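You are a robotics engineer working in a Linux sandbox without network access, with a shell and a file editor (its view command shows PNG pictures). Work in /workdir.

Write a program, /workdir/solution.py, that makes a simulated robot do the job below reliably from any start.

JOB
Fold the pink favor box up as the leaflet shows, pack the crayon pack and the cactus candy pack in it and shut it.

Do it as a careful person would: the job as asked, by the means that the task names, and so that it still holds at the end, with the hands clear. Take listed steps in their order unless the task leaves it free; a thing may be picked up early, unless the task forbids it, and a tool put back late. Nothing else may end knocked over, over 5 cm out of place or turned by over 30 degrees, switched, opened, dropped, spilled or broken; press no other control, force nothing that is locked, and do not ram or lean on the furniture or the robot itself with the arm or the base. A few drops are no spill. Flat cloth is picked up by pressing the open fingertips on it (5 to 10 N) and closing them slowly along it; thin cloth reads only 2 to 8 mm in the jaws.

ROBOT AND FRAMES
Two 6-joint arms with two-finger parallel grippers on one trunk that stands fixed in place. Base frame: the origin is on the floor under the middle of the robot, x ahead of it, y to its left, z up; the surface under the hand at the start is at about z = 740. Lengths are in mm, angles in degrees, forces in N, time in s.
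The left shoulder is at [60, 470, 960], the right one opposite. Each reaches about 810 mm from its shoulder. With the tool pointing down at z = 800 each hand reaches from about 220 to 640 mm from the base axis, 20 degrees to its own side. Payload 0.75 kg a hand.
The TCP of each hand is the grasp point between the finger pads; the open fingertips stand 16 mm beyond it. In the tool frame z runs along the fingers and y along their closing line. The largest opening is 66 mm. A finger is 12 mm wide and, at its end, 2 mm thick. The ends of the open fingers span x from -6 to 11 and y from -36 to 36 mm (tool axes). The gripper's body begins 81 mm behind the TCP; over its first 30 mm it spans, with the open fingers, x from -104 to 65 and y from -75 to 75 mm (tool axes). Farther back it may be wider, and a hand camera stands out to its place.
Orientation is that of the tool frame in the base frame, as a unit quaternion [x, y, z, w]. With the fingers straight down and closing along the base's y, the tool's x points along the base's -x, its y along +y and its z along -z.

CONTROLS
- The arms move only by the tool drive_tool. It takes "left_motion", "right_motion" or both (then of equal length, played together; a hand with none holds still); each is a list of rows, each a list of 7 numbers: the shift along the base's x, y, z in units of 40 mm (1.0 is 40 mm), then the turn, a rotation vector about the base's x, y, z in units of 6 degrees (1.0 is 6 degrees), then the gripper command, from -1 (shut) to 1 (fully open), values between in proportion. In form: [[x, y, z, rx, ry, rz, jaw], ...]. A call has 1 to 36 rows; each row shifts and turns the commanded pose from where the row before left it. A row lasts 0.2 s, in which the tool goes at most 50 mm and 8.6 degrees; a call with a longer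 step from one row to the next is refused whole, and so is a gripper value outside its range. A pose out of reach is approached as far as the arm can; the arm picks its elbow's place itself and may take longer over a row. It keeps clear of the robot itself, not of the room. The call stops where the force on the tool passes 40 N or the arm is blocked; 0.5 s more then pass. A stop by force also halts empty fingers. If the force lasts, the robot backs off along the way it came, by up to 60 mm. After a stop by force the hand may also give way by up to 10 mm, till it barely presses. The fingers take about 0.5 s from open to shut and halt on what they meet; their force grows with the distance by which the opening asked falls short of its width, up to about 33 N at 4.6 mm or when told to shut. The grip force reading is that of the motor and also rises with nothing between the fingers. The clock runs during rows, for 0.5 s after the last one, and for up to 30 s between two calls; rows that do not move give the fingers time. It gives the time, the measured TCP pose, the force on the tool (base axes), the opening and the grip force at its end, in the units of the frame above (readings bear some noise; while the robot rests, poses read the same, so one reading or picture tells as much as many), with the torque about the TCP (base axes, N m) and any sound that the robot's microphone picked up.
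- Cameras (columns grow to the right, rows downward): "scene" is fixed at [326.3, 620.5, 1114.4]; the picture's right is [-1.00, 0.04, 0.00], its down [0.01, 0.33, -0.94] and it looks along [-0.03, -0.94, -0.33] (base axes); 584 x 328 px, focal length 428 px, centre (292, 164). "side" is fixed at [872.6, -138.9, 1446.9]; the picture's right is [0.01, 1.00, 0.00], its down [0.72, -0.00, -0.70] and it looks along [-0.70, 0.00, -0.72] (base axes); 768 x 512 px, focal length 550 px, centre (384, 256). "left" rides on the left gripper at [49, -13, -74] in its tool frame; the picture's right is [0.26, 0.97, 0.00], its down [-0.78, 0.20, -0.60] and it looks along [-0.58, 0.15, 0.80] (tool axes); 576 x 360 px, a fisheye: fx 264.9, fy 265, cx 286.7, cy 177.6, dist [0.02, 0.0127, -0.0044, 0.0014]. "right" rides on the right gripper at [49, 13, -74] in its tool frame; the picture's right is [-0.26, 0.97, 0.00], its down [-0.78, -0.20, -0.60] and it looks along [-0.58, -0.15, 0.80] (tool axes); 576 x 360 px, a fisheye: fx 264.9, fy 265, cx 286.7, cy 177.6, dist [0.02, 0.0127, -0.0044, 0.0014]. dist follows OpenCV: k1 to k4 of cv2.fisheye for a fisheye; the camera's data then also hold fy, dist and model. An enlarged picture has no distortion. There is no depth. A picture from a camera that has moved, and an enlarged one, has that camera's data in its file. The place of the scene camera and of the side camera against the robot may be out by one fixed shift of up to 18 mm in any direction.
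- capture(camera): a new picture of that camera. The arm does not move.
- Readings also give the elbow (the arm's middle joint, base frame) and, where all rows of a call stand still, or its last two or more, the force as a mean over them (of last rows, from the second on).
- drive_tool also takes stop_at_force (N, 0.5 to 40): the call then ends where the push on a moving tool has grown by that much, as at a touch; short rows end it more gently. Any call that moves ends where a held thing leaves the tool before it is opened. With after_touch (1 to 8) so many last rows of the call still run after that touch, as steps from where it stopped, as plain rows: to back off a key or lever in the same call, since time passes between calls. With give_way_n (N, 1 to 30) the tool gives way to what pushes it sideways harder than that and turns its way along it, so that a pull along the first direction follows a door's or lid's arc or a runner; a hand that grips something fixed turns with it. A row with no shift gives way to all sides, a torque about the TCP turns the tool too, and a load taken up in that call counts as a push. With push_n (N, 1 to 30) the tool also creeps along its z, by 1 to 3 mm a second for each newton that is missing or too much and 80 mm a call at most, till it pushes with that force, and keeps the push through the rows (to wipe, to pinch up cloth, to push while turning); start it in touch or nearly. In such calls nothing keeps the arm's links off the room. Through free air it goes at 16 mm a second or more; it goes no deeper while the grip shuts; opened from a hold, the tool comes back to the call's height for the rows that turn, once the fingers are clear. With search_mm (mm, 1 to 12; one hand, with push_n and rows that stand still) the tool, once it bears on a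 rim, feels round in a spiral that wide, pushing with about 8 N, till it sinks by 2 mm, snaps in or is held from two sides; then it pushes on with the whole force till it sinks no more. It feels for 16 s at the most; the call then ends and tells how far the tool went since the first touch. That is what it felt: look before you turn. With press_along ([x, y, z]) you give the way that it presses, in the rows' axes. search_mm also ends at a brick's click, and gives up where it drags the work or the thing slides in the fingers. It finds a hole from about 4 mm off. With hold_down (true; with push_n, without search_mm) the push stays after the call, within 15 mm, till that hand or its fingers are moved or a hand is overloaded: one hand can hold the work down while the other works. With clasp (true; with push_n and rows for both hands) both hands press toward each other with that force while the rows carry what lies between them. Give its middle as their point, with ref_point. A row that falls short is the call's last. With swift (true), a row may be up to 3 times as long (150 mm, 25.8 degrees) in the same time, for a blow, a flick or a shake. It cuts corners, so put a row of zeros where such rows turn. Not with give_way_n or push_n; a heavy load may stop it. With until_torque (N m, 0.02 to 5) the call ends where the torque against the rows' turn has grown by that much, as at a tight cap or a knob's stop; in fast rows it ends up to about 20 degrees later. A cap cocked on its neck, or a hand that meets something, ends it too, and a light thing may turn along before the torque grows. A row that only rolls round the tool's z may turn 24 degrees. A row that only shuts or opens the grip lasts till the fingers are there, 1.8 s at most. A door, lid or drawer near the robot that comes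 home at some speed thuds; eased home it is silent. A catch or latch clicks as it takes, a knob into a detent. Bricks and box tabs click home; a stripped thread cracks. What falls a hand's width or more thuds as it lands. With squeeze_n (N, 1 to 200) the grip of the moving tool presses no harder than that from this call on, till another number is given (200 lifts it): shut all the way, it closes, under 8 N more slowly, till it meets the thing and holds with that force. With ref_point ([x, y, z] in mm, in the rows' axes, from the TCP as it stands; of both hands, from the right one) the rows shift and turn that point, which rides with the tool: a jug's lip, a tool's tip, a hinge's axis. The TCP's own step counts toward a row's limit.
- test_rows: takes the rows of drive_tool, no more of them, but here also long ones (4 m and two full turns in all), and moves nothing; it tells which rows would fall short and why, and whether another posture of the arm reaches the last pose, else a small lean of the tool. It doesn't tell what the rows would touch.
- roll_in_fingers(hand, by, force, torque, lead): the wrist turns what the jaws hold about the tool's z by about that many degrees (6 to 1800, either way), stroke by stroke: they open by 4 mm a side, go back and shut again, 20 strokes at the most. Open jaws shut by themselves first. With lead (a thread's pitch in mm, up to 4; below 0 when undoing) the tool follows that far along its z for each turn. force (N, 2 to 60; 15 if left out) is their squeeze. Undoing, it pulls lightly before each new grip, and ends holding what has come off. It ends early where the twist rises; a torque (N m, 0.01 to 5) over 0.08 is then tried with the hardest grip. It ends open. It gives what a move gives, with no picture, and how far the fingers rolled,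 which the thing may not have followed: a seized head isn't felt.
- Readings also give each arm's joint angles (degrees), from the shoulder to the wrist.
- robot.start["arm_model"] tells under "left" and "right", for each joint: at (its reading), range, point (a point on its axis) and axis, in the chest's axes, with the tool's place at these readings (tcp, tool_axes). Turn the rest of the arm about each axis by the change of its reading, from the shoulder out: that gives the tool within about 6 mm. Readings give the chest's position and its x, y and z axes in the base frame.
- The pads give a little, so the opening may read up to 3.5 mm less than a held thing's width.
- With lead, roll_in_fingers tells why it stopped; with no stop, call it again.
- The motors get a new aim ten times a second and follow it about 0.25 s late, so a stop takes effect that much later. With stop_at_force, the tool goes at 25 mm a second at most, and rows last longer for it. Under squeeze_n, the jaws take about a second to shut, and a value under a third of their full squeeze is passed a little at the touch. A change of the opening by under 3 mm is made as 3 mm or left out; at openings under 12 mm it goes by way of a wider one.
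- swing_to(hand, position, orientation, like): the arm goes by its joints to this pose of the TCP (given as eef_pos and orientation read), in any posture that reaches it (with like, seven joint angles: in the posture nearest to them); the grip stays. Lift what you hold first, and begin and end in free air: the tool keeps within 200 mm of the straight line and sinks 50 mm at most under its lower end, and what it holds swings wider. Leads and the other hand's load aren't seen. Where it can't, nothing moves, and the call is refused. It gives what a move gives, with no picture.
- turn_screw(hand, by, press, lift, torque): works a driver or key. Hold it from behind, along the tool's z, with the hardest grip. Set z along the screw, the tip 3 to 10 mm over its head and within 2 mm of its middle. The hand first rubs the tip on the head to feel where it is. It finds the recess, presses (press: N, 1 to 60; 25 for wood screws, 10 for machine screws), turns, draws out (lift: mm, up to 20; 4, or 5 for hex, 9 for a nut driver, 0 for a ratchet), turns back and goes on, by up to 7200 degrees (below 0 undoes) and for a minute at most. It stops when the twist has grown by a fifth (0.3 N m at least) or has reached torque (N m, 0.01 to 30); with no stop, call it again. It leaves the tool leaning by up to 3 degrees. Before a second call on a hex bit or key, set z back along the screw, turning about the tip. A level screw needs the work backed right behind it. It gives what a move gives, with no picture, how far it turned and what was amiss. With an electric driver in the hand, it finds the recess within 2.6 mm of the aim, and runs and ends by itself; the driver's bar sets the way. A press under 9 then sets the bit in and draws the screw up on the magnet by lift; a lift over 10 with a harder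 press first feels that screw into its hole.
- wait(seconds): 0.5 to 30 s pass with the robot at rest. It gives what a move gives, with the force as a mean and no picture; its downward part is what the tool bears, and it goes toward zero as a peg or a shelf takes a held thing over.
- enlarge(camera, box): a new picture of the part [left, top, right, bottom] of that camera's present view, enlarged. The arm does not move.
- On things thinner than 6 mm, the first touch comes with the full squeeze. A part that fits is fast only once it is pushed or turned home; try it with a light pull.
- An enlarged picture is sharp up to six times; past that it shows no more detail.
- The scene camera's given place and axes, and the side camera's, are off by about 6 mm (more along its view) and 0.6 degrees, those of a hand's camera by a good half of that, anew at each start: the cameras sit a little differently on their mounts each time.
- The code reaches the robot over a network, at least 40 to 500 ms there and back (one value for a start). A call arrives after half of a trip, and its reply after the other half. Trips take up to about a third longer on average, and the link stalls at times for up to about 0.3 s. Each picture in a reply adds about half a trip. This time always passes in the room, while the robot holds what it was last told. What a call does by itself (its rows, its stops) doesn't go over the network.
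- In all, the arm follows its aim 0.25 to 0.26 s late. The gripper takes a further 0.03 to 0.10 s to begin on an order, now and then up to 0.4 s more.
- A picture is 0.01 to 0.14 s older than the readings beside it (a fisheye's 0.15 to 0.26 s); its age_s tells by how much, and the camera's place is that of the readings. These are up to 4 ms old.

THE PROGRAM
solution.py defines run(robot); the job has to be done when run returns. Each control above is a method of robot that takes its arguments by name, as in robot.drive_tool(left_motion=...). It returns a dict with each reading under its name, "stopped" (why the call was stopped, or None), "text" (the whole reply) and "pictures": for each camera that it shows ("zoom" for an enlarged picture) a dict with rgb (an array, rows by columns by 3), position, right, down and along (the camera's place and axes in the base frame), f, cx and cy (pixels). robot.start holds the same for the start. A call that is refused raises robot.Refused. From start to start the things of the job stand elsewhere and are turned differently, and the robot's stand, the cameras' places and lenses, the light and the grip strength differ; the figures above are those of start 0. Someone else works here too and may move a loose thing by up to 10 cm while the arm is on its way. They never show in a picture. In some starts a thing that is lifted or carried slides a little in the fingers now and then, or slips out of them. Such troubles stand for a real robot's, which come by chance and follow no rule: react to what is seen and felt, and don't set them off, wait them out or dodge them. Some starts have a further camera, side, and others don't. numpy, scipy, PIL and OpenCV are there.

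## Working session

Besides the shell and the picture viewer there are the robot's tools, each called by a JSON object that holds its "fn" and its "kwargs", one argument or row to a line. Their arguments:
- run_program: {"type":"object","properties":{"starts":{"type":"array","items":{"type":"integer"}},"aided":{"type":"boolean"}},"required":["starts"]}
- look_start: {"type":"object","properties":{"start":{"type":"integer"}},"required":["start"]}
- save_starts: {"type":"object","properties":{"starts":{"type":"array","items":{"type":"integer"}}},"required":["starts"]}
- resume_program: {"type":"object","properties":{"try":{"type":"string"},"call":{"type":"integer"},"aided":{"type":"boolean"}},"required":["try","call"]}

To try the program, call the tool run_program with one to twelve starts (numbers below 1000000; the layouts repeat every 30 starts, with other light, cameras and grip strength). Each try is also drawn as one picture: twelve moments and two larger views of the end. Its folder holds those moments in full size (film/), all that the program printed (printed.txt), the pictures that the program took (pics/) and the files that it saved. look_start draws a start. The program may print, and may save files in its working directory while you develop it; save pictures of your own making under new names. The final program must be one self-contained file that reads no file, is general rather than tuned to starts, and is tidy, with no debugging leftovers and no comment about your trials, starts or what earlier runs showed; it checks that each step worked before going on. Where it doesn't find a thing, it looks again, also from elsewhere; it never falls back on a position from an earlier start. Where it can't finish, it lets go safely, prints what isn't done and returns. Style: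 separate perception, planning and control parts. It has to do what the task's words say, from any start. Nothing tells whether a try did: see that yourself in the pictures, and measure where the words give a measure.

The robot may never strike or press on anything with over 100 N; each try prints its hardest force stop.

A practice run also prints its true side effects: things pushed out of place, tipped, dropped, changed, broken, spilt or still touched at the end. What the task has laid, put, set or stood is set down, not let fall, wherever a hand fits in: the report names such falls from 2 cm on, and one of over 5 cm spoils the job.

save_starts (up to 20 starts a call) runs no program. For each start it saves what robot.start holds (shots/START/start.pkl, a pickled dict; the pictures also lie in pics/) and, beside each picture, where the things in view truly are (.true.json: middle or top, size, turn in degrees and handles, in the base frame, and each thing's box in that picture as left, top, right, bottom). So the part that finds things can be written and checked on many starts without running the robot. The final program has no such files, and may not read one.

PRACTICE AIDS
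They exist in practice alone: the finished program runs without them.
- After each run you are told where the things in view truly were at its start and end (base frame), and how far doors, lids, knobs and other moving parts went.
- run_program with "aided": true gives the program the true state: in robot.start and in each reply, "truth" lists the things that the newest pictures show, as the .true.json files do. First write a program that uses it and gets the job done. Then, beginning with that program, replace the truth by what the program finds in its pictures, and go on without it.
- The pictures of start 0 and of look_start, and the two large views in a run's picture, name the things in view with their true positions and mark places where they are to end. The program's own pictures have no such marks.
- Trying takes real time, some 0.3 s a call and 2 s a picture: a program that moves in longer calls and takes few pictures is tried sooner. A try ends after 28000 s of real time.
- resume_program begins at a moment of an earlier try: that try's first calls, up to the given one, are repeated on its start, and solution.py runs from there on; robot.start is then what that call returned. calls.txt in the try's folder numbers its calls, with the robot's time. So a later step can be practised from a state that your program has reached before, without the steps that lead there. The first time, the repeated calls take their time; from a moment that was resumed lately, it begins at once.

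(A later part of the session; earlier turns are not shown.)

{"fn": "run_program", "kwargs": {
  "starts": [3600,3601,3602,3603,3604,3605,3606,3607,3608,3609,3615,3624]
}}

```text
start 3600: the program ran to its end; ended at 655 s after 407 calls; force stops 0; side effects: none; picture: runs/103_start3600/film.png
truly, at the start (base frame, mm): pink favor box middle [247.0, -71.0, 741.0], turned -92.0 degrees; crayon pack middle [419.0, 97.0, 749.0], turned 40.0 degrees; pink favor box inside top [251.0, -72.0, 743.0], turned -92.0 degrees; cactus candy pack middle [391.0, -376.0, 750.0], turned -105.0 degrees; pink favor box right lid wing middle [411.0, -174.0, 741.0], turned to 0.0 degrees (shut 90.0, open 0.0); pink favor box left back ear middle [333.0, 36.0, 741.0], turned to 0.0 degrees (shut 90.0, open 0.0); pink favor box right back ear middle [326.0, -184.0, 741.0], turned to 0.0 degrees (shut 90.0, open 0.0); pink favor box left lid wing middle [417.0, 20.0, 741.0], turned to 0.0 degrees (shut 90.0, open 0.0); pink favor box back wall middle [331.0, -74.0, 741.0], turned to -0.0 degrees (shut 90.0, open 0.0); pink favor box left outer wall middle [250.0, 45.0, 741.0], turned to -0.0 degrees (shut 90.0, open 0.0); pink favor box lid middle [413.0, -77.0, 741.0], turned to -0.0 degrees (shut 90.0, open 0.0); pink favor box right inner wall middle [241.0, -248.0, 741.0], turned to 0.0 degrees (shut 90.0, open 0.0); pink favor box left wall top middle [251.0, 75.0, 741.0], turned to 0.0 degrees (shut 90.0, open 0.0); pink favor box right wall top middle [242.0, -218.0, 741.0], turned to 0.0 degrees (shut 90.0, open 0.0); pink favor box left inner wall middle [252.0, 106.0, 741.0], turned to 0.0 degrees (shut 90.0, open 0.0); pink favor box right outer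 wall middle [243.0, -187.0, 741.0], turned to -0.0 degrees (shut 90.0, open 0.0)
truly, at the end (base frame, mm): pink favor box middle [376.0, -4.0, 741.0], turned -90.0 degrees; crayon pack middle [378.0, 30.0, 752.0], turned 1.0 degrees; pink favor box inside top [380.0, -4.0, 743.0], turned -90.0 degrees; cactus candy pack middle [379.0, -34.0, 753.0], turned 0.0 degrees; pink favor box right wall top middle [377.0, -89.0, 796.0], turned to 93.6 degrees (shut 90.0, open 0.0); pink favor box left wall top middle [375.0, 81.0, 796.0], turned to 91.6 degrees (shut 90.0, open 0.0); pink favor box right outer wall middle [377.0, -93.0, 769.0], turned to 89.5 degrees (shut 90.0, open 0.0); pink favor box right front ear middle [345.0, -89.0, 768.0], turned to 89.5 degrees (shut 90.0, open 0.0); pink favor box left outer wall middle [375.0, 85.0, 769.0], turned to 89.5 degrees (shut 90.0, open 0.0); pink favor box right inner wall middle [377.0, -85.0, 769.0], turned to 85.6 degrees (shut 90.0, open 0.0); pink favor box left front ear middle [343.0, 81.0, 768.0], turned to 89.5 degrees (shut 90.0, open 0.0); pink favor box right lid wing middle [377.0, -76.0, 775.0], turned to 103.3 degrees (shut 90.0, open 0.0); pink favor box right back ear middle [408.0, -89.0, 767.0], turned to 89.5 degrees (shut 90.0, open 0.0); pink favor box left inner wall middle [376.0, 77.0, 769.0], turned to 87.7 degrees (shut 90.0, open 0.0); pink favor box left lid wing middle [376.0, 68.0, 775.0], turned to 103.3 degrees (shut 90.0, open 0.0); pink favor box left back ear middle [407.0, 81.0, 767.0], turned to 89.5 degrees (shut 90.0, open 0.0)
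truly, parts that move: pink favor box right lid wing turns from 90 (shut) to 0 (open) degrees: 0 at the start, 0 to 172 on the way, 103.3 at the end; pink favor box left back ear turns from 90 (shut) to 0 (open) degrees: 0 at the start, 0 to 172 on the way, 89.5 at the end; pink favor box right back ear turns from 90 (shut) to 0 (open) degrees: 0 at the start, 0 to 172 on the way, 89.5 at the end; pink favor box left lid wing turns from 90 (shut) to 0 (open) degrees: 0 at the start, 0 to 172 on the way, 103.3 at the end; pink favor box back wall turns from 90 (shut) to 0 (open) degrees: -0 at the start, -0 to 96.5 on the way, 91.2 at the end; pink favor box left outer wall turns from 90 (shut) to 0 (open) degrees: -0 at the start, -0 to 90.5 on the way, 89.5 at the end; pink favor box lid turns from 90 (shut) to 0 (open) degrees: -0 at the start, -2.5 to 91.2 on the way, 91.2 at the end; pink favor box right inner wall turns from 90 (shut) to 0 (open) degrees: 0 at the start, 0 to 112 on the way, 85.6 at the end

start 3601: the program ran to its end; ended at 702 s after 393 calls; force stops 0; side effects: none; picture: runs/103_start3601/film.png
truly, at the start (base frame, mm): pink favor box middle [344.0, 12.0, 741.0], turned -87.0 degrees; crayon pack middle [562.0, 202.0, 749.0], turned 3.0 degrees; pink favor box inside top [348.0, 13.0, 743.0], turned -87.0 degrees; cactus candy pack middle [380.0, -244.0, 750.0], turned 105.0 degrees; pink favor box right wall top middle [351.0, -134.0, 741.0], turned to 0.0 degrees (shut 90.0, open 0.0); pink favor box right outer wall middle [349.0, -103.0, 741.0], turned to -0.0 degrees (shut 90.0, open 0.0); pink favor box right inner wall middle [352.0, -165.0, 741.0], turned to 0.0 degrees (shut 90.0, open 0.0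); pink favor box right front ear middle [267.0, -101.0, 741.0], turned to -0.0 degrees (shut 90.0, open 0.0); pink favor box left inner wall middle [336.0, 189.0, 741.0], turned to 0.0 degrees (shut 90.0, open 0.0); pink favor box left wall top middle [337.0, 159.0, 741.0], turned to 0.0 degrees (shut 90.0, open 0.0); pink favor box left outer wall middle [339.0, 128.0, 741.0], turned to -0.0 degrees (shut 90.0, open 0.0); pink favor box left back ear middle [422.0, 126.0, 741.0], turned to 0.0 degrees (shut 90.0, open 0.0); pink favor box right back ear middle [432.0, -93.0, 741.0], turned to 0.0 degrees (shut 90.0, open 0.0); pink favor box left front ear middle [257.0, 118.0, 741.0], turned to -0.0 degrees (shut 90.0, open 0.0); pink favor box front wall middle [261.0, 9.0, 741.0], turned to 0.0 degrees (shut 90.0, open 0.0); pink favor box left lid wing middle [507.0, 117.0, 741.0], turned to 0.0 degrees (shut 90.0, open 0.0)
truly, at the end (base frame, mm): pink favor box middle [377.0, -6.0, 741.0], turned -88.0 degrees; crayon pack middle [377.0, 27.0, 752.0], turned 2.0 degrees; pink favor box inside top [381.0, -6.0, 743.0], turned -88.0 degrees; cactus candy pack middle [381.0, -35.0, 753.0], turned -179.0 degrees; pink favor box left wall top middle [375.0, 79.0, 796.0], turned to 91.7 degrees (shut 90.0, open 0.0); pink favor box right wall top middle [379.0, -92.0, 796.0], turned to 93.7 degrees (shut 90.0, open 0.0); pink favor box left outer wall middle [375.0, 82.0, 769.0], turned to 89.5 degrees (shut 90.0, open 0.0); pink favor box right outer wall middle [379.0, -95.0, 769.0], turned to 89.5 degrees (shut 90.0, open 0.0); pink favor box right front ear middle [347.0, -92.0, 768.0], turned to 89.5 degrees (shut 90.0, open 0.0); pink favor box left inner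 wall middle [375.0, 75.0, 769.0], turned to 87.5 degrees (shut 90.0, open 0.0); pink favor box left front ear middle [343.0, 78.0, 768.0], turned to 89.5 degrees (shut 90.0, open 0.0); pink favor box right inner wall middle [379.0, -88.0, 769.0], turned to 85.6 degrees (shut 90.0, open 0.0); pink favor box left back ear middle [406.0, 80.0, 767.0], turned to 89.5 degrees (shut 90.0, open 0.0); pink favor box left lid wing middle [375.0, 66.0, 775.0], turned to 103.3 degrees (shut 90.0, open 0.0); pink favor box right lid wing middle [379.0, -79.0, 775.0], turned to 103.3 degrees (shut 90.0, open 0.0); pink favor box right back ear middle [411.0, -91.0, 767.0], turned to 89.5 degrees (shut 90.0, open 0.0)
truly, parts that move: pink favor box right wall top turns from 90 (shut) to 0 (open) degrees: 0 at the start, 0 to 98.6 on the way, 93.7 at the end; pink favor box right outer wall turns from 90 (shut) to 0 (open) degrees: -0 at the start, -0 to 90.8 on the way, 89.5 at the end; pink favor box right inner wall turns from 90 (shut) to 0 (open) degrees: 0 at the start, 0 to 101.9 on the way, 85.6 at the end; pink favor box right front ear turns from 90 (shut) to 0 (open) degrees: -0 at the start, -27.9 to 172 on the way, 89.5 at the end; pink favor box left inner wall turns from 90 (shut) to 0 (open) degrees: 0 at the start, 0 to 110.1 on the way, 87.5 at the end; pink favor box left wall top turns from 90 (shut) to 0 (open) degrees: 0 at the start, 0 to 98.2 on the way, 91.7 at the end; pink favor box left outer wall turns from 90 (shut) to 0 (open) degrees: -0 at the start, -0 to 90.5 on the way, 89.5 at the end; pink favor box left back ear turns from 90 (shut) to 0 (open) degrees: 0 at the start, 0 to 172 on the way, 89.5 at the end

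start 3602: the program ran to its end; ended at 664 s after 407 calls; force stops 0; side effects: none; picture: runs/103_start3602/film.png
truly, at the start (base frame, mm): pink favor box middle [374.0, -34.0, 741.0], turned -56.0 degrees; crayon pack middle [342.0, 319.0, 749.0], turned 99.0 degrees; pink favor box inside top [377.0, -32.0, 743.0], turned -56.0 degrees; cactus candy pack middle [313.0, -283.0, 750.0], turned 107.0 degrees; pink favor box left wall top middle [292.0, 88.0, 741.0], turned to 0.0 degrees (shut 90.0, open 0.0); pink favor box left inner wall middle [275.0, 113.0, 741.0], turned to 0.0 degrees (shut 90.0, open 0.0); pink favor box left back ear middle [382.0, 103.0, 741.0], turned to 0.0 degrees (shut 90.0, open 0.0); pink favor box left outer wall middle [310.0, 62.0, 741.0], turned to -0.0 degrees (shut 90.0, open 0.0); pink favor box left lid wing middle [459.0, 140.0, 741.0], turned to 0.0 degrees (shut 90.0, open 0.0); pink favor box left front ear middle [244.0, 11.0, 741.0], turned to -0.0 degrees (shut 90.0, open 0.0); pink favor box back wall middle [444.0, 13.0, 741.0], turned to -0.0 degrees (shut 90.0, open 0.0); pink favor box lid middle [512.0, 58.0, 741.0], turned to -0.0 degrees (shut 90.0, open 0.0); pink favor box right front ear middle [367.0, -171.0, 741.0], turned to -0.0 degrees (shut 90.0, open 0.0); pink favor box front wall middle [305.0, -81.0, 741.0], turned to 0.0 degrees (shut 90.0, open 0.0); pink favor box right outer wall middle [439.0, -131.0, 741.0], turned to -0.0 degrees (shut 90.0, open 0.0); pink favor box right wall top middle [456.0, -156.0, 741.0], turned to 0.0 degrees (shut 90.0, open 0.0)
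truly, at the end (base frame, mm): pink favor box middle [380.0, -5.0, 741.0], turned -87.0 degrees; crayon pack middle [381.0, 27.0, 752.0], turned 2.0 degrees; pink favor box inside top [384.0, -5.0, 743.0], turned -87.0 degrees; cactus candy pack middle [384.0, -35.0, 753.0], turned -177.0 degrees; pink favor box left wall top middle [376.0, 80.0, 796.0], turned to 93.0 degrees (shut 90.0, open 0.0); pink favor box right wall top middle [384.0, -90.0, 796.0], turned to 93.5 degrees (shut 90.0, open 0.0); pink favor box left outer wall middle [376.0, 84.0, 769.0], turned to 89.5 degrees (shut 90.0, open 0.0); pink favor box right outer wall middle [384.0, -93.0, 769.0], turned to 89.5 degrees (shut 90.0, open 0.0); pink favor box right front ear middle [352.0, -91.0, 768.0], turned to 89.5 degrees (shut 90.0, open 0.0); pink favor box left inner wall middle [376.0, 76.0, 769.0], turned to 86.2 degrees (shut 90.0, open 0.0); pink favor box left front ear middle [344.0, 79.0, 768.0], turned to 89.5 degrees (shut 90.0, open 0.0); pink favor box right inner wall middle [384.0, -86.0, 769.0], turned to 85.7 degrees (shut 90.0, open 0.0); pink favor box left back ear middle [407.0, 82.0, 767.0], turned to 89.5 degrees (shut 90.0, open 0.0); pink favor box left lid wing middle [376.0, 67.0, 775.0], turned to 103.3 degrees (shut 90.0, open 0.0); pink favor box right lid wing middle [383.0, -77.0, 775.0], turned to 103.3 degrees (shut 90.0, open 0.0); pink favor box right back ear middle [415.0, -88.0, 767.0], turned to 89.5 degrees (shut 90.0, open 0.0)
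truly, parts that move: pink favor box left wall top turns from 90 (shut) to 0 (open) degrees: 0 at the start, 0 to 97.9 on the way, 93 at the end; pink favor box left inner wall turns from 90 (shut) to 0 (open) degrees: 0 at the start, 0 to 110.3 on the way, 86.2 at the end; pink favor box left back ear turns from 90 (shut) to 0 (open) degrees: 0 at the start, 0 to 172 on the way, 89.5 at the end; pink favor box left outer wall turns from 90 (shut) to 0 (open) degrees: -0 at the start, -0 to 90.7 on the way, 89.5 at the end; pink favor box left lid wing turns from 90 (shut) to 0 (open) degrees: 0 at the start, 0 to 172 on the way, 103.3 at the end; pink favor box left front ear turns from 90 (shut) to 0 (open) degrees: -0 at the start, -28.4 to 172 on the way, 89.5 at the end; pink favor box back wall turns from 90 (shut) to 0 (open) degrees: -0 at the start, -0 to 96.6 on the way, 91.4 at the end; pink favor box lid turns from 90 (shut) to 0 (open) degrees: -0 at the start, -2.4 to 91.3 on the way, 91.3 at the end

start 3603: the program ran to its end; ended at 726 s after 400 calls; force stops 0; side effects: none; picture: runs/103_start3603/film.png
truly, at the start (base frame, mm): pink favor box middle [248.0, -17.0, 741.0], turned -118.0 degrees; crayon pack middle [398.0, 280.0, 749.0], turned -63.0 degrees; pink favor box inside top [252.0, -19.0, 743.0], turned -118.0 degrees; cactus candy pack middle [372.0, -267.0, 750.0], turned -132.0 degrees; pink favor box right lid wing middle [350.0, -182.0, 741.0], turned to 0.0 degrees (shut 90.0, open 0.0); pink favor box lid middle [395.0, -95.0, 741.0], turned to -0.0 degrees (shut 90.0, open 0.0); pink favor box tuck flap middle [464.0, -132.0, 741.0], turned to -0.0 degrees (shut 90.0, open 0.0); pink favor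 box right back ear middle [269.0, -153.0, 741.0], turned to 0.0 degrees (shut 90.0, open 0.0); pink favor box back wall middle [322.0, -57.0, 741.0], turned to -0.0 degrees (shut 90.0, open 0.0); pink favor box left lid wing middle [442.0, -10.0, 741.0], turned to 0.0 degrees (shut 90.0, open 0.0); pink favor box left outer wall middle [303.0, 85.0, 741.0], turned to -0.0 degrees (shut 90.0, open 0.0); pink favor box right outer wall middle [194.0, -120.0, 741.0], turned to -0.0 degrees (shut 90.0, open 0.0); pink favor box left wall top middle [317.0, 112.0, 741.0], turned to 0.0 degrees (shut 90.0, open 0.0); pink favor box left front ear middle [227.0, 119.0, 741.0], turned to -0.0 degrees (shut 90.0, open 0.0); pink favor box right wall top middle [179.0, -147.0, 741.0], turned to 0.0 degrees (shut 90.0, open 0.0); pink favor box left inner wall middle [331.0, 139.0, 741.0], turned to 0.0 degrees (shut 90.0, open 0.0)
truly, at the end (base frame, mm): pink favor box middle [379.0, -5.0, 741.0], turned -81.0 degrees; crayon pack middle [375.0, 25.0, 752.0], turned 9.0 degrees; pink favor box inside top [383.0, -4.0, 743.0], turned -81.0 degrees; cactus candy pack middle [393.0, -36.0, 753.0], turned -172.0 degrees; pink favor box right wall top middle [393.0, -89.0, 796.0], turned to 93.5 degrees (shut 90.0, open 0.0); pink favor box left wall top middle [366.0, 79.0, 796.0], turned to 92.5 degrees (shut 90.0, open 0.0); pink favor box right front ear middle [361.0, -94.0, 768.0], turned to 89.5 degrees (shut 90.0, open 0.0); pink favor box right outer wall middle [393.0, -92.0, 769.0], turned to 89.5 degrees (shut 90.0, open 0.0); pink favor box left outer wall middle [366.0, 83.0, 769.0], turned to 89.5 degrees (shut 90.0, open 0.0); pink favor box left back ear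 middle [397.0, 84.0, 767.0], turned to 89.5 degrees (shut 90.0, open 0.0); pink favor box right inner wall middle [392.0, -85.0, 769.0], turned to 85.7 degrees (shut 90.0, open 0.0); pink favor box left inner wall middle [367.0, 76.0, 769.0], turned to 86.7 degrees (shut 90.0, open 0.0); pink favor box right lid wing middle [391.0, -76.0, 775.0], turned to 103.3 degrees (shut 90.0, open 0.0); pink favor box left lid wing middle [368.0, 67.0, 775.0], turned to 103.3 degrees (shut 90.0, open 0.0); pink favor box left front ear middle [334.0, 74.0, 768.0], turned to 89.5 degrees (shut 90.0, open 0.0); pink favor box right back ear middle [424.0, -84.0, 767.0], turned to 89.5 degrees (shut 90.0, open 0.0)
truly, parts that move: pink favor box right lid wing turns from 90 (shut) to 0 (open) degrees: 0 at the start, 0 to 172 on the way, 103.3 at the end; pink favor box lid turns from 90 (shut) to 0 (open) degrees: -0 at the start, -2.7 to 91.2 on the way, 91.2 at the end; pink favor box tuck flap turns from 90 (shut) to 0 (open) degrees: -0 at the start, -1.2 to 116.4 on the way, 88.3 at the end; pink favor box right back ear turns from 90 (shut) to 0 (open) degrees: 0 at the start, 0 to 172 on the way, 89.5 at the end; pink favor box back wall turns from 90 (shut) to 0 (open) degrees: -0 at the start, -0 to 95.7 on the way, 91.2 at the end; pink favor box left lid wing turns from 90 (shut) to 0 (open) degrees: 0 at the start, 0 to 172 on the way, 103.3 at the end; pink favor box left outer wall turns from 90 (shut) to 0 (open) degrees: -0 at the start, -0 to 90.6 on the way, 89.5 at the end; pink favor box right outer wall turns from 90 (shut) to 0 (open) degrees: -0 at the start, -0 to 90.7 on the way, 89.5 at the end

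start 3604: the program ran to its end; ended at 522 s after 262 calls; force stops 0; side effects: none; picture: runs/103_start3604/film.png
truly, at the start (base frame, mm): pink favor box middle [334.0, -37.0, 741.0], turned -116.0 degrees; crayon pack middle [536.0, 320.0, 749.0], turned -110.0 degrees; pink favor box inside top [337.0, -38.0, 743.0], turned -116.0 degrees; cactus candy pack middle [477.0, -335.0, 750.0], turned 61.0 degrees; pink favor box right back ear middle [361.0, -171.0, 741.0], turned to 0.0 degrees (shut 90.0, open 0.0); pink favor box right outer wall middle [283.0, -141.0, 741.0], turned to -0.0 degrees (shut 90.0, open 0.0); pink favor box right wall top middle [270.0, -169.0, 741.0], turned to 0.0 degrees (shut 90.0, open 0.0); pink favor box right inner wall middle [257.0, -196.0, 741.0], turned to 0.0 degrees (shut 90.0, open 0.0); pink favor box back wall middle [409.0, -73.0, 741.0], turned to -0.0 degrees (shut 90.0, open 0.0); pink favor box right lid wing middle [443.0, -197.0, 741.0], turned to 0.0 degrees (shut 90.0, open 0.0); pink favor box right front ear middle [212.0, -100.0, 741.0], turned to -0.0 degrees (shut 90.0, open 0.0); pink favor box lid middle [484.0, -109.0, 741.0], turned to -0.0 degrees (shut 90.0, open 0.0); pink favor box front wall middle [258.0, -1.0, 741.0], turned to 0.0 degrees (shut 90.0, open 0.0); pink favor box left front ear middle [306.0, 98.0, 741.0], turned to -0.0 degrees (shut 90.0, open 0.0); pink favor box left inner wall middle [410.0, 123.0, 741.0], turned to 0.0 degrees (shut 90.0, open 0.0); pink favor box left wall top middle [397.0, 96.0, 741.0], turned to 0.0 degrees (shut 90.0, open 0.0)
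truly, at the end (base frame, mm): pink favor box middle [334.0, -37.0, 741.0], turned -116.0 degrees; crayon pack middle [504.0, 383.0, 749.0], turned -150.0 degrees; pink favor box inside top [337.0, -38.0, 743.0], turned -116.0 degrees; cactus candy pack middle [477.0, -335.0, 750.0], turned 61.0 degrees; pink favor box right back ear middle [361.0, -171.0, 741.0], turned to 0.0 degrees (shut 90.0, open 0.0); pink favor box left front ear middle [306.0, 98.0, 741.0], turned to -0.0 degrees (shut 90.0, open 0.0); pink favor box left inner wall middle [410.0, 123.0, 741.0], turned to 0.0 degrees (shut 90.0, open 0.0); pink favor box right inner wall middle [257.0, -196.0, 741.0], turned to 0.0 degrees (shut 90.0, open 0.0); pink favor box right wall top middle [270.0, -169.0, 741.0], turned to 0.0 degrees (shut 90.0, open 0.0); pink favor box left wall top middle [397.0, 96.0, 741.0], turned to 0.0 degrees (shut 90.0, open 0.0); pink favor box right outer wall middle [283.0, -141.0, 741.0], turned to -0.0 degrees (shut 90.0, open 0.0); pink favor box left outer wall middle [384.0, 68.0, 741.0], turned to -0.0 degrees (shut 90.0, open 0.0); pink favor box right lid wing middle [443.0, -197.0, 741.0], turned to 0.0 degrees (shut 90.0, open 0.0); pink favor box back wall middle [409.0, -73.0, 741.0], turned to -0.0 degrees (shut 90.0, open 0.0); pink favor box front wall middle [258.0, -1.0, 741.0], turned to 0.0 degrees (shut 90.0, open 0.0); pink favor box right front ear middle [212.0, -100.0, 741.0], turned to -0.0 degrees (shut 90.0, open 0.0)
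truly, parts that move: pink favor box right back ear turns from 90 (shut) to 0 (open) degrees: 0 at the start, 0 to 0 on the way, 0 at the end; pink favor box right outer wall turns from 90 (shut) to 0 (open) degrees: -0 at the start, -0 to -0 on the way, -0 at the end; pink favor box right wall top turns from 90 (shut) to 0 (open) degrees: 0 at the start, 0 to 0 on the way, 0 at the end; pink favor box right inner wall turns from 90 (shut) to 0 (open) degrees: 0 at the start, 0 to 0 on the way, 0 at the end; pink favor box back wall turns from 90 (shut) to 0 (open) degrees: -0 at the start, -0 to -0 on the way, -0 at the end; pink favor box right lid wing turns from 90 (shut) to 0 (open) degrees: 0 at the start, 0 to 0 on the way, 0 at the end; pink favor box right front ear turns from 90 (shut) to 0 (open) degrees: -0 at the start, -0 to -0 on the way, -0 at the end; pink favor box lid turns from 90 (shut) to 0 (open) degrees: -0 at the start, -0 to -0 on the way, -0 at the end
Gave up, as the candy pack could not be made out. Not done: make room round the blank; lay the blank straight; lift the lid's edge; crease the front and the back wall; fold the front wall up; fold the left ears in; fold the right ears in; roll the left wall in and lock it; roll the right wall in and lock it; pack the crayons; pack the candy; fold the lid's wings in; shut the lid; make sure that the wings are inside.

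start 3605: the program ran to its end; ended at 708 s after 394 calls; force stops 0; side effects: none; picture: runs/103_start3605/film.png
truly, at the start (base frame, mm): pink favor box middle [315.0, -23.0, 741.0], turned -70.0 degrees; crayon pack middle [329.0, 336.0, 749.0], turned 74.0 degrees; pink favor box inside top [319.0, -21.0, 743.0], turned -70.0 degrees; cactus candy pack middle [297.0, -321.0, 750.0], turned 70.0 degrees; pink favor box left back ear middle [355.0, 109.0, 741.0], turned to 0.0 degrees (shut 90.0, open 0.0); pink favor box left wall top middle [265.0, 115.0, 741.0], turned to 0.0 degrees (shut 90.0, open 0.0); pink favor box left inner wall middle [254.0, 144.0, 741.0], turned to 0.0 degrees (shut 90.0, open 0.0); pink favor box left outer wall middle [275.0, 86.0, 741.0], turned to -0.0 degrees (shut 90.0, open 0.0); pink favor box right outer wall middle [355.0, -132.0, 741.0], turned to -0.0 degrees (shut 90.0, open 0.0); pink favor box right wall top middle [366.0, -161.0, 741.0], turned to 0.0 degrees (shut 90.0, open 0.0); pink favor box left lid wing middle [439.0, 126.0, 741.0], turned to 0.0 degrees (shut 90.0, open 0.0); pink favor box right front ear middle [275.0, -154.0, 741.0], turned to -0.0 degrees (shut 90.0, open 0.0); pink favor box right inner wall middle [376.0, -189.0, 741.0], turned to 0.0 degrees (shut 90.0, open 0.0); pink favor box right back ear middle [430.0, -97.0, 741.0], turned to 0.0 degrees (shut 90.0, open 0.0); pink favor box back wall middle [394.0, 6.0, 741.0], turned to -0.0 degrees (shut 90.0, open 0.0); pink favor box left front ear middle [200.0, 52.0, 741.0], turned to -0.0 degrees (shut 90.0, open 0.0)
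truly, at the end (base frame, mm): pink favor box middle [372.0, -5.0, 741.0], turned -91.0 degrees; crayon pack middle [375.0, 27.0, 752.0], turned -2.0 degrees; pink favor box inside top [376.0, -5.0, 743.0], turned -91.0 degrees; cactus candy pack middle [372.0, -34.0, 753.0], turned -2.0 degrees; pink favor box left wall top middle [374.0, 81.0, 796.0], turned to 92.5 degrees (shut 90.0, open 0.0); pink favor box right wall top middle [370.0, -90.0, 796.0], turned to 93.5 degrees (shut 90.0, open 0.0); pink favor box left outer wall middle [374.0, 84.0, 769.0], turned to 89.5 degrees (shut 90.0, open 0.0); pink favor box right outer wall middle [370.0, -93.0, 769.0], turned to 89.5 degrees (shut 90.0, open 0.0); pink favor box left front ear middle [342.0, 81.0, 768.0], turned to 89.5 degrees (shut 90.0, open 0.0); pink favor box left inner wall middle [374.0, 77.0, 769.0], turned to 86.8 degrees (shut 90.0, open 0.0); pink favor box right inner wall middle [370.0, -86.0, 769.0], turned to 85.7 degrees (shut 90.0, open 0.0); pink favor box right front ear middle [338.0, -89.0, 768.0], turned to 89.5 degrees (shut 90.0, open 0.0); pink favor box left lid wing middle [374.0, 68.0, 775.0], turned to 103.3 degrees (shut 90.0, open 0.0); pink favor box right back ear middle [401.0, -90.0, 767.0], turned to 89.5 degrees (shut 90.0, open 0.0); pink favor box left back ear middle [405.0, 80.0, 767.0], turned to 89.5 degrees (shut 90.0, open 0.0); pink favor box right lid wing middle [371.0, -77.0, 775.0], turned to 103.3 degrees (shut 90.0, open 0.0)
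truly, parts that move: pink favor box left back ear turns from 90 (shut) to 0 (open) degrees: 0 at the start, 0 to 172 on the way, 89.5 at the end; pink favor box left wall top turns from 90 (shut) to 0 (open) degrees: 0 at the start, 0 to 98.1 on the way, 92.5 at the end; pink favor box left inner wall turns from 90 (shut) to 0 (open) degrees: 0 at the start, 0 to 111.4 on the way, 86.8 at the end; pink favor box left outer wall turns from 90 (shut) to 0 (open) degrees: -0 at the start, -0 to 90.5 on the way, 89.5 at the end; pink favor box right outer wall turns from 90 (shut) to 0 (open) degrees: -0 at the start, -0 to 90.8 on the way, 89.5 at the end; pink favor box right wall top turns from 90 (shut) to 0 (open) degrees: 0 at the start, 0 to 98.6 on the way, 93.5 at the end; pink favor box left lid wing turns from 90 (shut) to 0 (open) degrees: 0 at the start, 0 to 172 on the way, 103.3 at the end; pink favor box right front ear turns from 90 (shut) to 0 (open) degrees: -0 at the start, -36.2 to 172 on the way, 89.5 at the end

start 3606: the program ran to its end; ended at 777 s after 405 calls; force stops 0; side effects: none; picture: runs/103_start3606/film.png
truly, at the start (base frame, mm): pink favor box middle [281.0, -145.0, 741.0], turned -76.0 degrees; crayon pack middle [309.0, 192.0, 749.0], turned 128.0 degrees; pink favor box inside top [285.0, -144.0, 743.0], turned -76.0 degrees; cactus candy pack middle [394.0, -356.0, 750.0], turned -167.0 degrees; pink favor box left back ear middle [335.0, -19.0, 741.0], turned to 0.0 degrees (shut 90.0, open 0.0); pink favor box left lid wing middle [421.0, -11.0, 741.0], turned to 0.0 degrees (shut 90.0, open 0.0); pink favor box left inner wall middle [239.0, 27.0, 741.0], turned to 0.0 degrees (shut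 90.0, open 0.0); pink favor box left wall top middle [246.0, -2.0, 741.0], turned to 0.0 degrees (shut 90.0, open 0.0); pink favor box left outer wall middle [254.0, -32.0, 741.0], turned to -0.0 degrees (shut 90.0, open 0.0); pink favor box back wall middle [363.0, -125.0, 741.0], turned to -0.0 degrees (shut 90.0, open 0.0); pink favor box lid middle [443.0, -105.0, 741.0], turned to -0.0 degrees (shut 90.0, open 0.0); pink favor box right inner wall middle [323.0, -317.0, 741.0], turned to 0.0 degrees (shut 90.0, open 0.0); pink favor box left front ear middle [175.0, -58.0, 741.0], turned to -0.0 degrees (shut 90.0, open 0.0); pink favor box tuck flap middle [519.0, -87.0, 741.0], turned to -0.0 degrees (shut 90.0, open 0.0); pink favor box right back ear middle [388.0, -232.0, 741.0], turned to 0.0 degrees (shut 90.0, open 0.0); pink favor box right wall top middle [316.0, -288.0, 741.0], turned to 0.0 degrees (shut 90.0, open 0.0)
truly, at the end (base frame, mm): pink favor box middle [382.0, -2.0, 741.0], turned -87.0 degrees; crayon pack middle [382.0, 35.0, 752.0], turned -178.0 degrees; pink favor box inside top [386.0, -2.0, 743.0], turned -87.0 degrees; cactus candy pack middle [384.0, -29.0, 753.0], turned 2.0 degrees; pink favor box right wall top middle [386.0, -87.0, 796.0], turned to 93.6 degrees (shut 90.0, open 0.0); pink favor box left wall top middle [378.0, 83.0, 796.0], turned to 91.2 degrees (shut 90.0, open 0.0); pink favor box right outer wall middle [386.0, -90.0, 769.0], turned to 89.5 degrees (shut 90.0, open 0.0); pink favor box left outer wall middle [378.0, 87.0, 769.0], turned to 89.5 degrees (shut 90.0, open 0.0); pink favor box right front ear middle [354.0, -88.0, 768.0], turned to 89.5 degrees (shut 90.0, open 0.0); pink favor box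 right inner wall middle [386.0, -83.0, 769.0], turned to 85.7 degrees (shut 90.0, open 0.0); pink favor box left inner wall middle [379.0, 80.0, 769.0], turned to 88.0 degrees (shut 90.0, open 0.0); pink favor box left front ear middle [346.0, 82.0, 768.0], turned to 89.5 degrees (shut 90.0, open 0.0); pink favor box left back ear middle [409.0, 85.0, 767.0], turned to 89.5 degrees (shut 90.0, open 0.0); pink favor box right lid wing middle [386.0, -74.0, 775.0], turned to 103.3 degrees (shut 90.0, open 0.0); pink favor box left lid wing middle [379.0, 71.0, 775.0], turned to 103.3 degrees (shut 90.0, open 0.0); pink favor box right back ear middle [417.0, -85.0, 767.0], turned to 89.5 degrees (shut 90.0, open 0.0)
truly, parts that move: pink favor box left back ear turns from 90 (shut) to 0 (open) degrees: 0 at the start, 0 to 172 on the way, 89.5 at the end; pink favor box left lid wing turns from 90 (shut) to 0 (open) degrees: 0 at the start, 0 to 172 on the way, 103.3 at the end; pink favor box left inner wall turns from 90 (shut) to 0 (open) degrees: 0 at the start, 0 to 110.3 on the way, 88 at the end; pink favor box left wall top turns from 90 (shut) to 0 (open) degrees: 0 at the start, 0 to 98.1 on the way, 91.2 at the end; pink favor box left outer wall turns from 90 (shut) to 0 (open) degrees: -0 at the start, -0 to 90.5 on the way, 89.5 at the end; pink favor box back wall turns from 90 (shut) to 0 (open) degrees: -0 at the start, -0 to 94.6 on the way, 91.3 at the end; pink favor box lid turns from 90 (shut) to 0 (open) degrees: -0 at the start, -3.2 to 91.2 on the way, 91.2 at the end; pink favor box right inner wall turns from 90 (shut) to 0 (open) degrees: 0 at the start, 0 to 111.6 on the way, 85.7 at the end

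start 3607: the program ran to its end; ended at 657 s after 387 calls; force stops 0; side effects: none; picture: runs/103_start3607/film.png
truly, at the start (base frame, mm): pink favor box middle [261.0, -60.0, 741.0], turned -64.0 degrees; crayon pack middle [303.0, 301.0, 749.0], turned 75.0 degrees; pink favor box inside top [264.0, -59.0, 743.0], turned -64.0 degrees; cactus candy pack middle [294.0, -336.0, 750.0], turned 73.0 degrees; pink favor box left lid wing middle [369.0, 100.0, 741.0], turned to 0.0 degrees (shut 90.0, open 0.0); pink favor box left back ear middle [287.0, 74.0, 741.0], turned to 0.0 degrees (shut 90.0, open 0.0); pink favor box lid middle [411.0, 12.0, 741.0], turned to -0.0 degrees (shut 90.0, open 0.0); pink favor box back wall middle [336.0, -24.0, 741.0], turned to -0.0 degrees (shut 90.0, open 0.0); pink favor box left outer wall middle [210.0, 44.0, 741.0], turned to -0.0 degrees (shut 90.0, open 0.0); pink favor box tuck flap middle [481.0, 46.0, 741.0], turned to -0.0 degrees (shut 90.0, open 0.0); pink favor box left wall top middle [197.0, 72.0, 741.0], turned to 0.0 degrees (shut 90.0, open 0.0); pink favor box left inner wall middle [183.0, 99.0, 741.0], turned to 0.0 degrees (shut 90.0, open 0.0); pink favor box right outer wall middle [311.0, -165.0, 741.0], turned to -0.0 degrees (shut 90.0, open 0.0); pink favor box right wall top middle [325.0, -193.0, 741.0], turned to 0.0 degrees (shut 90.0, open 0.0); pink favor box right lid wing middle [454.0, -75.0, 741.0], turned to 0.0 degrees (shut 90.0, open 0.0); pink favor box right inner wall middle [338.0, -220.0, 741.0], turned to 0.0 degrees (shut 90.0, open 0.0)
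truly, at the end (base frame, mm): pink favor box middle [380.0, -4.0, 741.0], turned -91.0 degrees; crayon pack middle [380.0, 30.0, 752.0], turned -2.0 degrees; pink favor box inside top [384.0, -4.0, 743.0], turned -91.0 degrees; cactus candy pack middle [382.0, -32.0, 753.0], turned -2.0 degrees; pink favor box left wall top middle [382.0, 82.0, 796.0], turned to 91.8 degrees (shut 90.0, open 0.0); pink favor box right wall top middle [378.0, -89.0, 796.0], turned to 93.6 degrees (shut 90.0, open 0.0); pink favor box right outer wall middle [378.0, -92.0, 769.0], turned to 89.5 degrees (shut 90.0, open 0.0); pink favor box left outer wall middle [382.0, 85.0, 769.0], turned to 89.5 degrees (shut 90.0, open 0.0); pink favor box right front ear middle [346.0, -88.0, 768.0], turned to 89.5 degrees (shut 90.0, open 0.0); pink favor box left inner wall middle [382.0, 78.0, 769.0], turned to 87.5 degrees (shut 90.0, open 0.0); pink favor box right inner wall middle [378.0, -85.0, 769.0], turned to 85.6 degrees (shut 90.0, open 0.0); pink favor box right back ear middle [409.0, -89.0, 767.0], turned to 89.5 degrees (shut 90.0, open 0.0); pink favor box left lid wing middle [382.0, 69.0, 775.0], turned to 103.3 degrees (shut 90.0, open 0.0); pink favor box right lid wing middle [378.0, -76.0, 775.0], turned to 103.3 degrees (shut 90.0, open 0.0); pink favor box left back ear middle [413.0, 81.0, 767.0], turned to 89.5 degrees (shut 90.0, open 0.0); pink favor box lid middle [381.0, -4.0, 794.0], turned to 91.2 degrees (shut 90.0, open 0.0)
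truly, parts that move: pink favor box left lid wing turns from 90 (shut) to 0 (open) degrees: 0 at the start, 0 to 172 on the way, 103.3 at the end; pink favor box left back ear turns from 90 (shut) to 0 (open) degrees: 0 at the start, 0 to 172 on the way, 89.5 at the end; pink favor box lid turns from 90 (shut) to 0 (open) degrees: -0 at the start, -4 to 91.3 on the way, 91.2 at the end; pink favor box back wall turns from 90 (shut) to 0 (open) degrees: -0 at the start, -0.3 to 97.5 on the way, 91.2 at the end; pink favor box left outer wall turns from 90 (shut) to 0 (open) degrees: -0 at the start, -0 to 90.5 on the way, 89.5 at the end; pink favor box tuck flap turns from 90 (shut) to 0 (open) degrees: -0 at the start, -2.8 to 116.5 on the way, 88.3 at the end; pink favor box left wall top turns from 90 (shut) to 0 (open) degrees: 0 at the start, 0 to 98.1 on the way, 91.8 at the end; pink favor box left inner wall turns from 90 (shut) to 0 (open) degrees: 0 at the start, 0 to 110.1 on the way, 87.5 at the end

start 3608: the program ran to its end; ended at 804 s after 517 calls; force stops 0; side effects: none; picture: runs/103_start3608/film.png
truly, at the start (base frame, mm): pink favor box middle [369.0, 68.0, 741.0], turned -102.0 degrees; crayon pack middle [511.0, 283.0, 749.0], turned 101.0 degrees; pink favor box inside top [373.0, 68.0, 743.0], turned -102.0 degrees; cactus candy pack middle [537.0, -167.0, 750.0], turned 69.0 degrees; pink favor box left inner wall middle [405.0, 242.0, 741.0], turned to 0.0 degrees (shut 90.0, open 0.0); pink favor box right wall top middle [339.0, -75.0, 741.0], turned to 0.0 degrees (shut 90.0, open 0.0); pink favor box right inner wall middle [333.0, -105.0, 741.0], turned to 0.0 degrees (shut 90.0, open 0.0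); pink favor box left wall top middle [399.0, 212.0, 741.0], turned to 0.0 degrees (shut 90.0, open 0.0); pink favor box right outer wall middle [345.0, -45.0, 741.0], turned to -0.0 degrees (shut 90.0, open 0.0); pink favor box left outer wall middle [392.0, 182.0, 741.0], turned to -0.0 degrees (shut 90.0, open 0.0); pink favor box right back ear middle [427.0, -56.0, 741.0], turned to 0.0 degrees (shut 90.0, open 0.0); pink favor box right front ear middle [265.0, -22.0, 741.0], turned to -0.0 degrees (shut 90.0, open 0.0); pink favor box left front ear middle [310.0, 193.0, 741.0], turned to -0.0 degrees (shut 90.0, open 0.0); pink favor box left back ear middle [472.0, 159.0, 741.0], turned to 0.0 degrees (shut 90.0, open 0.0); pink favor box right lid wing middle [513.0, -61.0, 741.0], turned to 0.0 degrees (shut 90.0, open 0.0); pink favor box back wall middle [451.0, 51.0, 741.0], turned to -0.0 degrees (shut 90.0, open 0.0)
truly, at the end (base frame, mm): pink favor box middle [371.0, -10.0, 741.0], turned -92.0 degrees; crayon pack middle [378.0, 24.0, 752.0], turned -3.0 degrees; pink favor box inside top [375.0, -10.0, 743.0], turned -92.0 degrees; cactus candy pack middle [368.0, -36.0, 753.0], turned 178.0 degrees; pink favor box right wall top middle [367.0, -95.0, 796.0], turned to 93.6 degrees (shut 90.0, open 0.0); pink favor box left wall top middle [374.0, 75.0, 796.0], turned to 92.2 degrees (shut 90.0, open 0.0); pink favor box right outer wall middle [367.0, -98.0, 769.0], turned to 89.5 degrees (shut 90.0, open 0.0); pink favor box left outer wall middle [374.0, 79.0, 769.0], turned to 89.5 degrees (shut 90.0, open 0.0); pink favor box right inner wall middle [367.0, -91.0, 769.0], turned to 85.7 degrees (shut 90.0, open 0.0); pink favor box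 right front ear middle [335.0, -93.0, 768.0], turned to 89.5 degrees (shut 90.0, open 0.0); pink favor box left front ear middle [342.0, 77.0, 768.0], turned to 89.5 degrees (shut 90.0, open 0.0); pink favor box right back ear middle [398.0, -96.0, 767.0], turned to 89.5 degrees (shut 90.0, open 0.0); pink favor box right lid wing middle [368.0, -82.0, 775.0], turned to 103.3 degrees (shut 90.0, open 0.0); pink favor box left inner wall middle [374.0, 72.0, 769.0], turned to 87.0 degrees (shut 90.0, open 0.0); pink favor box left lid wing middle [374.0, 63.0, 775.0], turned to 103.3 degrees (shut 90.0, open 0.0); pink favor box left back ear middle [405.0, 74.0, 767.0], turned to 89.5 degrees (shut 90.0, open 0.0)
truly, parts that move: pink favor box left inner wall turns from 90 (shut) to 0 (open) degrees: 0 at the start, 0 to 111.3 on the way, 87 at the end; pink favor box right wall top turns from 90 (shut) to 0 (open) degrees: 0 at the start, 0 to 98.5 on the way, 93.6 at the end; pink favor box right inner wall turns from 90 (shut) to 0 (open) degrees: 0 at the start, 0 to 111.1 on the way, 85.7 at the end; pink favor box left wall top turns from 90 (shut) to 0 (open) degrees: 0 at the start, 0 to 98.1 on the way, 92.2 at the end; pink favor box right outer wall turns from 90 (shut) to 0 (open) degrees: -0 at the start, -0 to 90.9 on the way, 89.5 at the end; pink favor box left outer wall turns from 90 (shut) to 0 (open) degrees: -0 at the start, -0 to 90.5 on the way, 89.5 at the end; pink favor box right back ear turns from 90 (shut) to 0 (open) degrees: 0 at the start, 0 to 172 on the way, 89.5 at the end; pink favor box right front ear turns from 90 (shut) to 0 (open) degrees: -0 at the start, -36.1 to 172 on the way, 89.5 at the end

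start 3609: the program ran to its end; ended at 692 s after 391 calls; force stops 0; side effects: none; picture: runs/103_start3609/film.png
truly, at the start (base frame, mm): pink favor box middle [350.0, -109.0, 741.0], turned -88.0 degrees; crayon pack middle [504.0, 360.0, 749.0], turned 153.0 degrees; pink favor box inside top [354.0, -109.0, 743.0], turned -88.0 degrees; cactus candy pack middle [386.0, -478.0, 750.0], turned 114.0 degrees; pink favor box left wall top middle [346.0, 38.0, 741.0], turned to 0.0 degrees (shut 90.0, open 0.0); pink favor box left outer wall middle [347.0, 7.0, 741.0], turned to -0.0 degrees (shut 90.0, open 0.0); pink favor box left inner wall middle [345.0, 68.0, 741.0], turned to 0.0 degrees (shut 90.0, open 0.0); pink favor box left back ear middle [429.0, 3.0, 741.0], turned to 0.0 degrees (shut 90.0, open 0.0); pink favor box left front ear middle [264.0, -2.0, 741.0], turned to -0.0 degrees (shut 90.0, open 0.0); pink favor box right outer wall middle [354.0, -225.0, 741.0], turned to -0.0 degrees (shut 90.0, open 0.0); pink favor box right wall top middle [355.0, -256.0, 741.0], turned to 0.0 degrees (shut 90.0, open 0.0); pink favor box right back ear middle [436.0, -216.0, 741.0], turned to 0.0 degrees (shut 90.0, open 0.0); pink favor box right inner wall middle [356.0, -286.0, 741.0], turned to 0.0 degrees (shut 90.0, open 0.0); pink favor box back wall middle [434.0, -106.0, 741.0], turned to -0.0 degrees (shut 90.0, open 0.0); pink favor box front wall middle [267.0, -112.0, 741.0], turned to 0.0 degrees (shut 90.0, open 0.0); pink favor box left lid wing middle [515.0, -7.0, 741.0], turned to 0.0 degrees (shut 90.0, open 0.0)
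truly, at the end (base frame, mm): pink favor box middle [382.0, -8.0, 741.0], turned -89.0 degrees; crayon pack middle [385.0, 26.0, 752.0], turned 180.0 degrees; pink favor box inside top [386.0, -8.0, 743.0], turned -89.0 degrees; cactus candy pack middle [388.0, -37.0, 753.0], turned -179.0 degrees; pink favor box left wall top middle [380.0, 77.0, 797.0], turned to 89.8 degrees (shut 90.0, open 0.0); pink favor box right wall top middle [384.0, -93.0, 796.0], turned to 93.5 degrees (shut 90.0, open 0.0); pink favor box left outer wall middle [380.0, 80.0, 769.0], turned to 89.5 degrees (shut 90.0, open 0.0); pink favor box right outer wall middle [385.0, -97.0, 769.0], turned to 89.5 degrees (shut 90.0, open 0.0); pink favor box right front ear middle [352.0, -94.0, 768.0], turned to 89.5 degrees (shut 90.0, open 0.0); pink favor box left inner wall middle [381.0, 73.0, 770.0], turned to 89.5 degrees (shut 90.0, open 0.0); pink favor box left front ear middle [348.0, 76.0, 768.0], turned to 89.5 degrees (shut 90.0, open 0.0); pink favor box right inner wall middle [384.0, -90.0, 769.0], turned to 85.7 degrees (shut 90.0, open 0.0); pink favor box left back ear middle [412.0, 78.0, 767.0], turned to 89.5 degrees (shut 90.0, open 0.0); pink favor box left lid wing middle [381.0, 64.0, 775.0], turned to 103.3 degrees (shut 90.0, open 0.0); pink favor box right lid wing middle [384.0, -81.0, 775.0], turned to 103.3 degrees (shut 90.0, open 0.0); pink favor box right back ear middle [416.0, -93.0, 767.0], turned to 89.5 degrees (shut 90.0, open 0.0)
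truly, parts that move: pink favor box left wall top turns from 90 (shut) to 0 (open) degrees: 0 at the start, 0 to 98.2 on the way, 89.8 at the end; pink favor box left outer wall turns from 90 (shut) to 0 (open) degrees: -0 at the start, -0 to 90.5 on the way, 89.5 at the end; pink favor box left inner wall turns from 90 (shut) to 0 (open) degrees: 0 at the start, 0 to 110.6 on the way, 89.5 at the end; pink favor box left back ear turns from 90 (shut) to 0 (open) degrees: 0 at the start, 0 to 172 on the way, 89.5 at the end; pink favor box left front ear turns from 90 (shut) to 0 (open) degrees: -0 at the start, -28.3 to 172 on the way, 89.5 at the end; pink favor box right outer wall turns from 90 (shut) to 0 (open) degrees: -0 at the start, -0 to 90.7 on the way, 89.5 at the end; pink favor box right wall top turns from 90 (shut) to 0 (open) degrees: 0 at the start, 0 to 98.6 on the way, 93.5 at the end; pink favor box right back ear turns from 90 (shut) to 0 (open) degrees: 0 at the start, 0 to 172 on the way, 89.5 at the end

start 3615: the program ran to its end; ended at 712 s after 406 calls; force stops 0; side effects: none; picture: runs/103_start3615/film.png
truly, at the start (base frame, mm): pink favor box middle [387.0, 31.0, 741.0], turned -64.0 degrees; crayon pack middle [362.0, 348.0, 749.0], turned 52.0 degrees; pink favor box inside top [391.0, 32.0, 743.0], turned -64.0 degrees; cactus candy pack middle [468.0, -226.0, 750.0], turned 151.0 degrees; pink favor box right front ear middle [360.0, -104.0, 741.0], turned to -0.0 degrees (shut 90.0, open 0.0); pink favor box front wall middle [312.0, -6.0, 741.0], turned to 0.0 degrees (shut 90.0, open 0.0); pink favor box right outer wall middle [437.0, -74.0, 741.0], turned to -0.0 degrees (shut 90.0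, open 0.0); pink favor box right wall top middle [451.0, -102.0, 741.0], turned to 0.0 degrees (shut 90.0, open 0.0); pink favor box right inner wall middle [464.0, -129.0, 741.0], turned to 0.0 degrees (shut 90.0, open 0.0); pink favor box left inner wall middle [311.0, 190.0, 741.0], turned to 0.0 degrees (shut 90.0, open 0.0); pink favor box right back ear middle [509.0, -33.0, 741.0], turned to 0.0 degrees (shut 90.0, open 0.0); pink favor box left back ear middle [414.0, 165.0, 741.0], turned to 0.0 degrees (shut 90.0, open 0.0); pink favor box left wall top middle [324.0, 163.0, 741.0], turned to 0.0 degrees (shut 90.0, open 0.0); pink favor box left outer wall middle [337.0, 135.0, 741.0], turned to -0.0 degrees (shut 90.0, open 0.0); pink favor box back wall middle [463.0, 67.0, 741.0], turned to -0.0 degrees (shut 90.0, open 0.0); pink favor box left front ear middle [265.0, 94.0, 741.0], turned to -0.0 degrees (shut 90.0, open 0.0)
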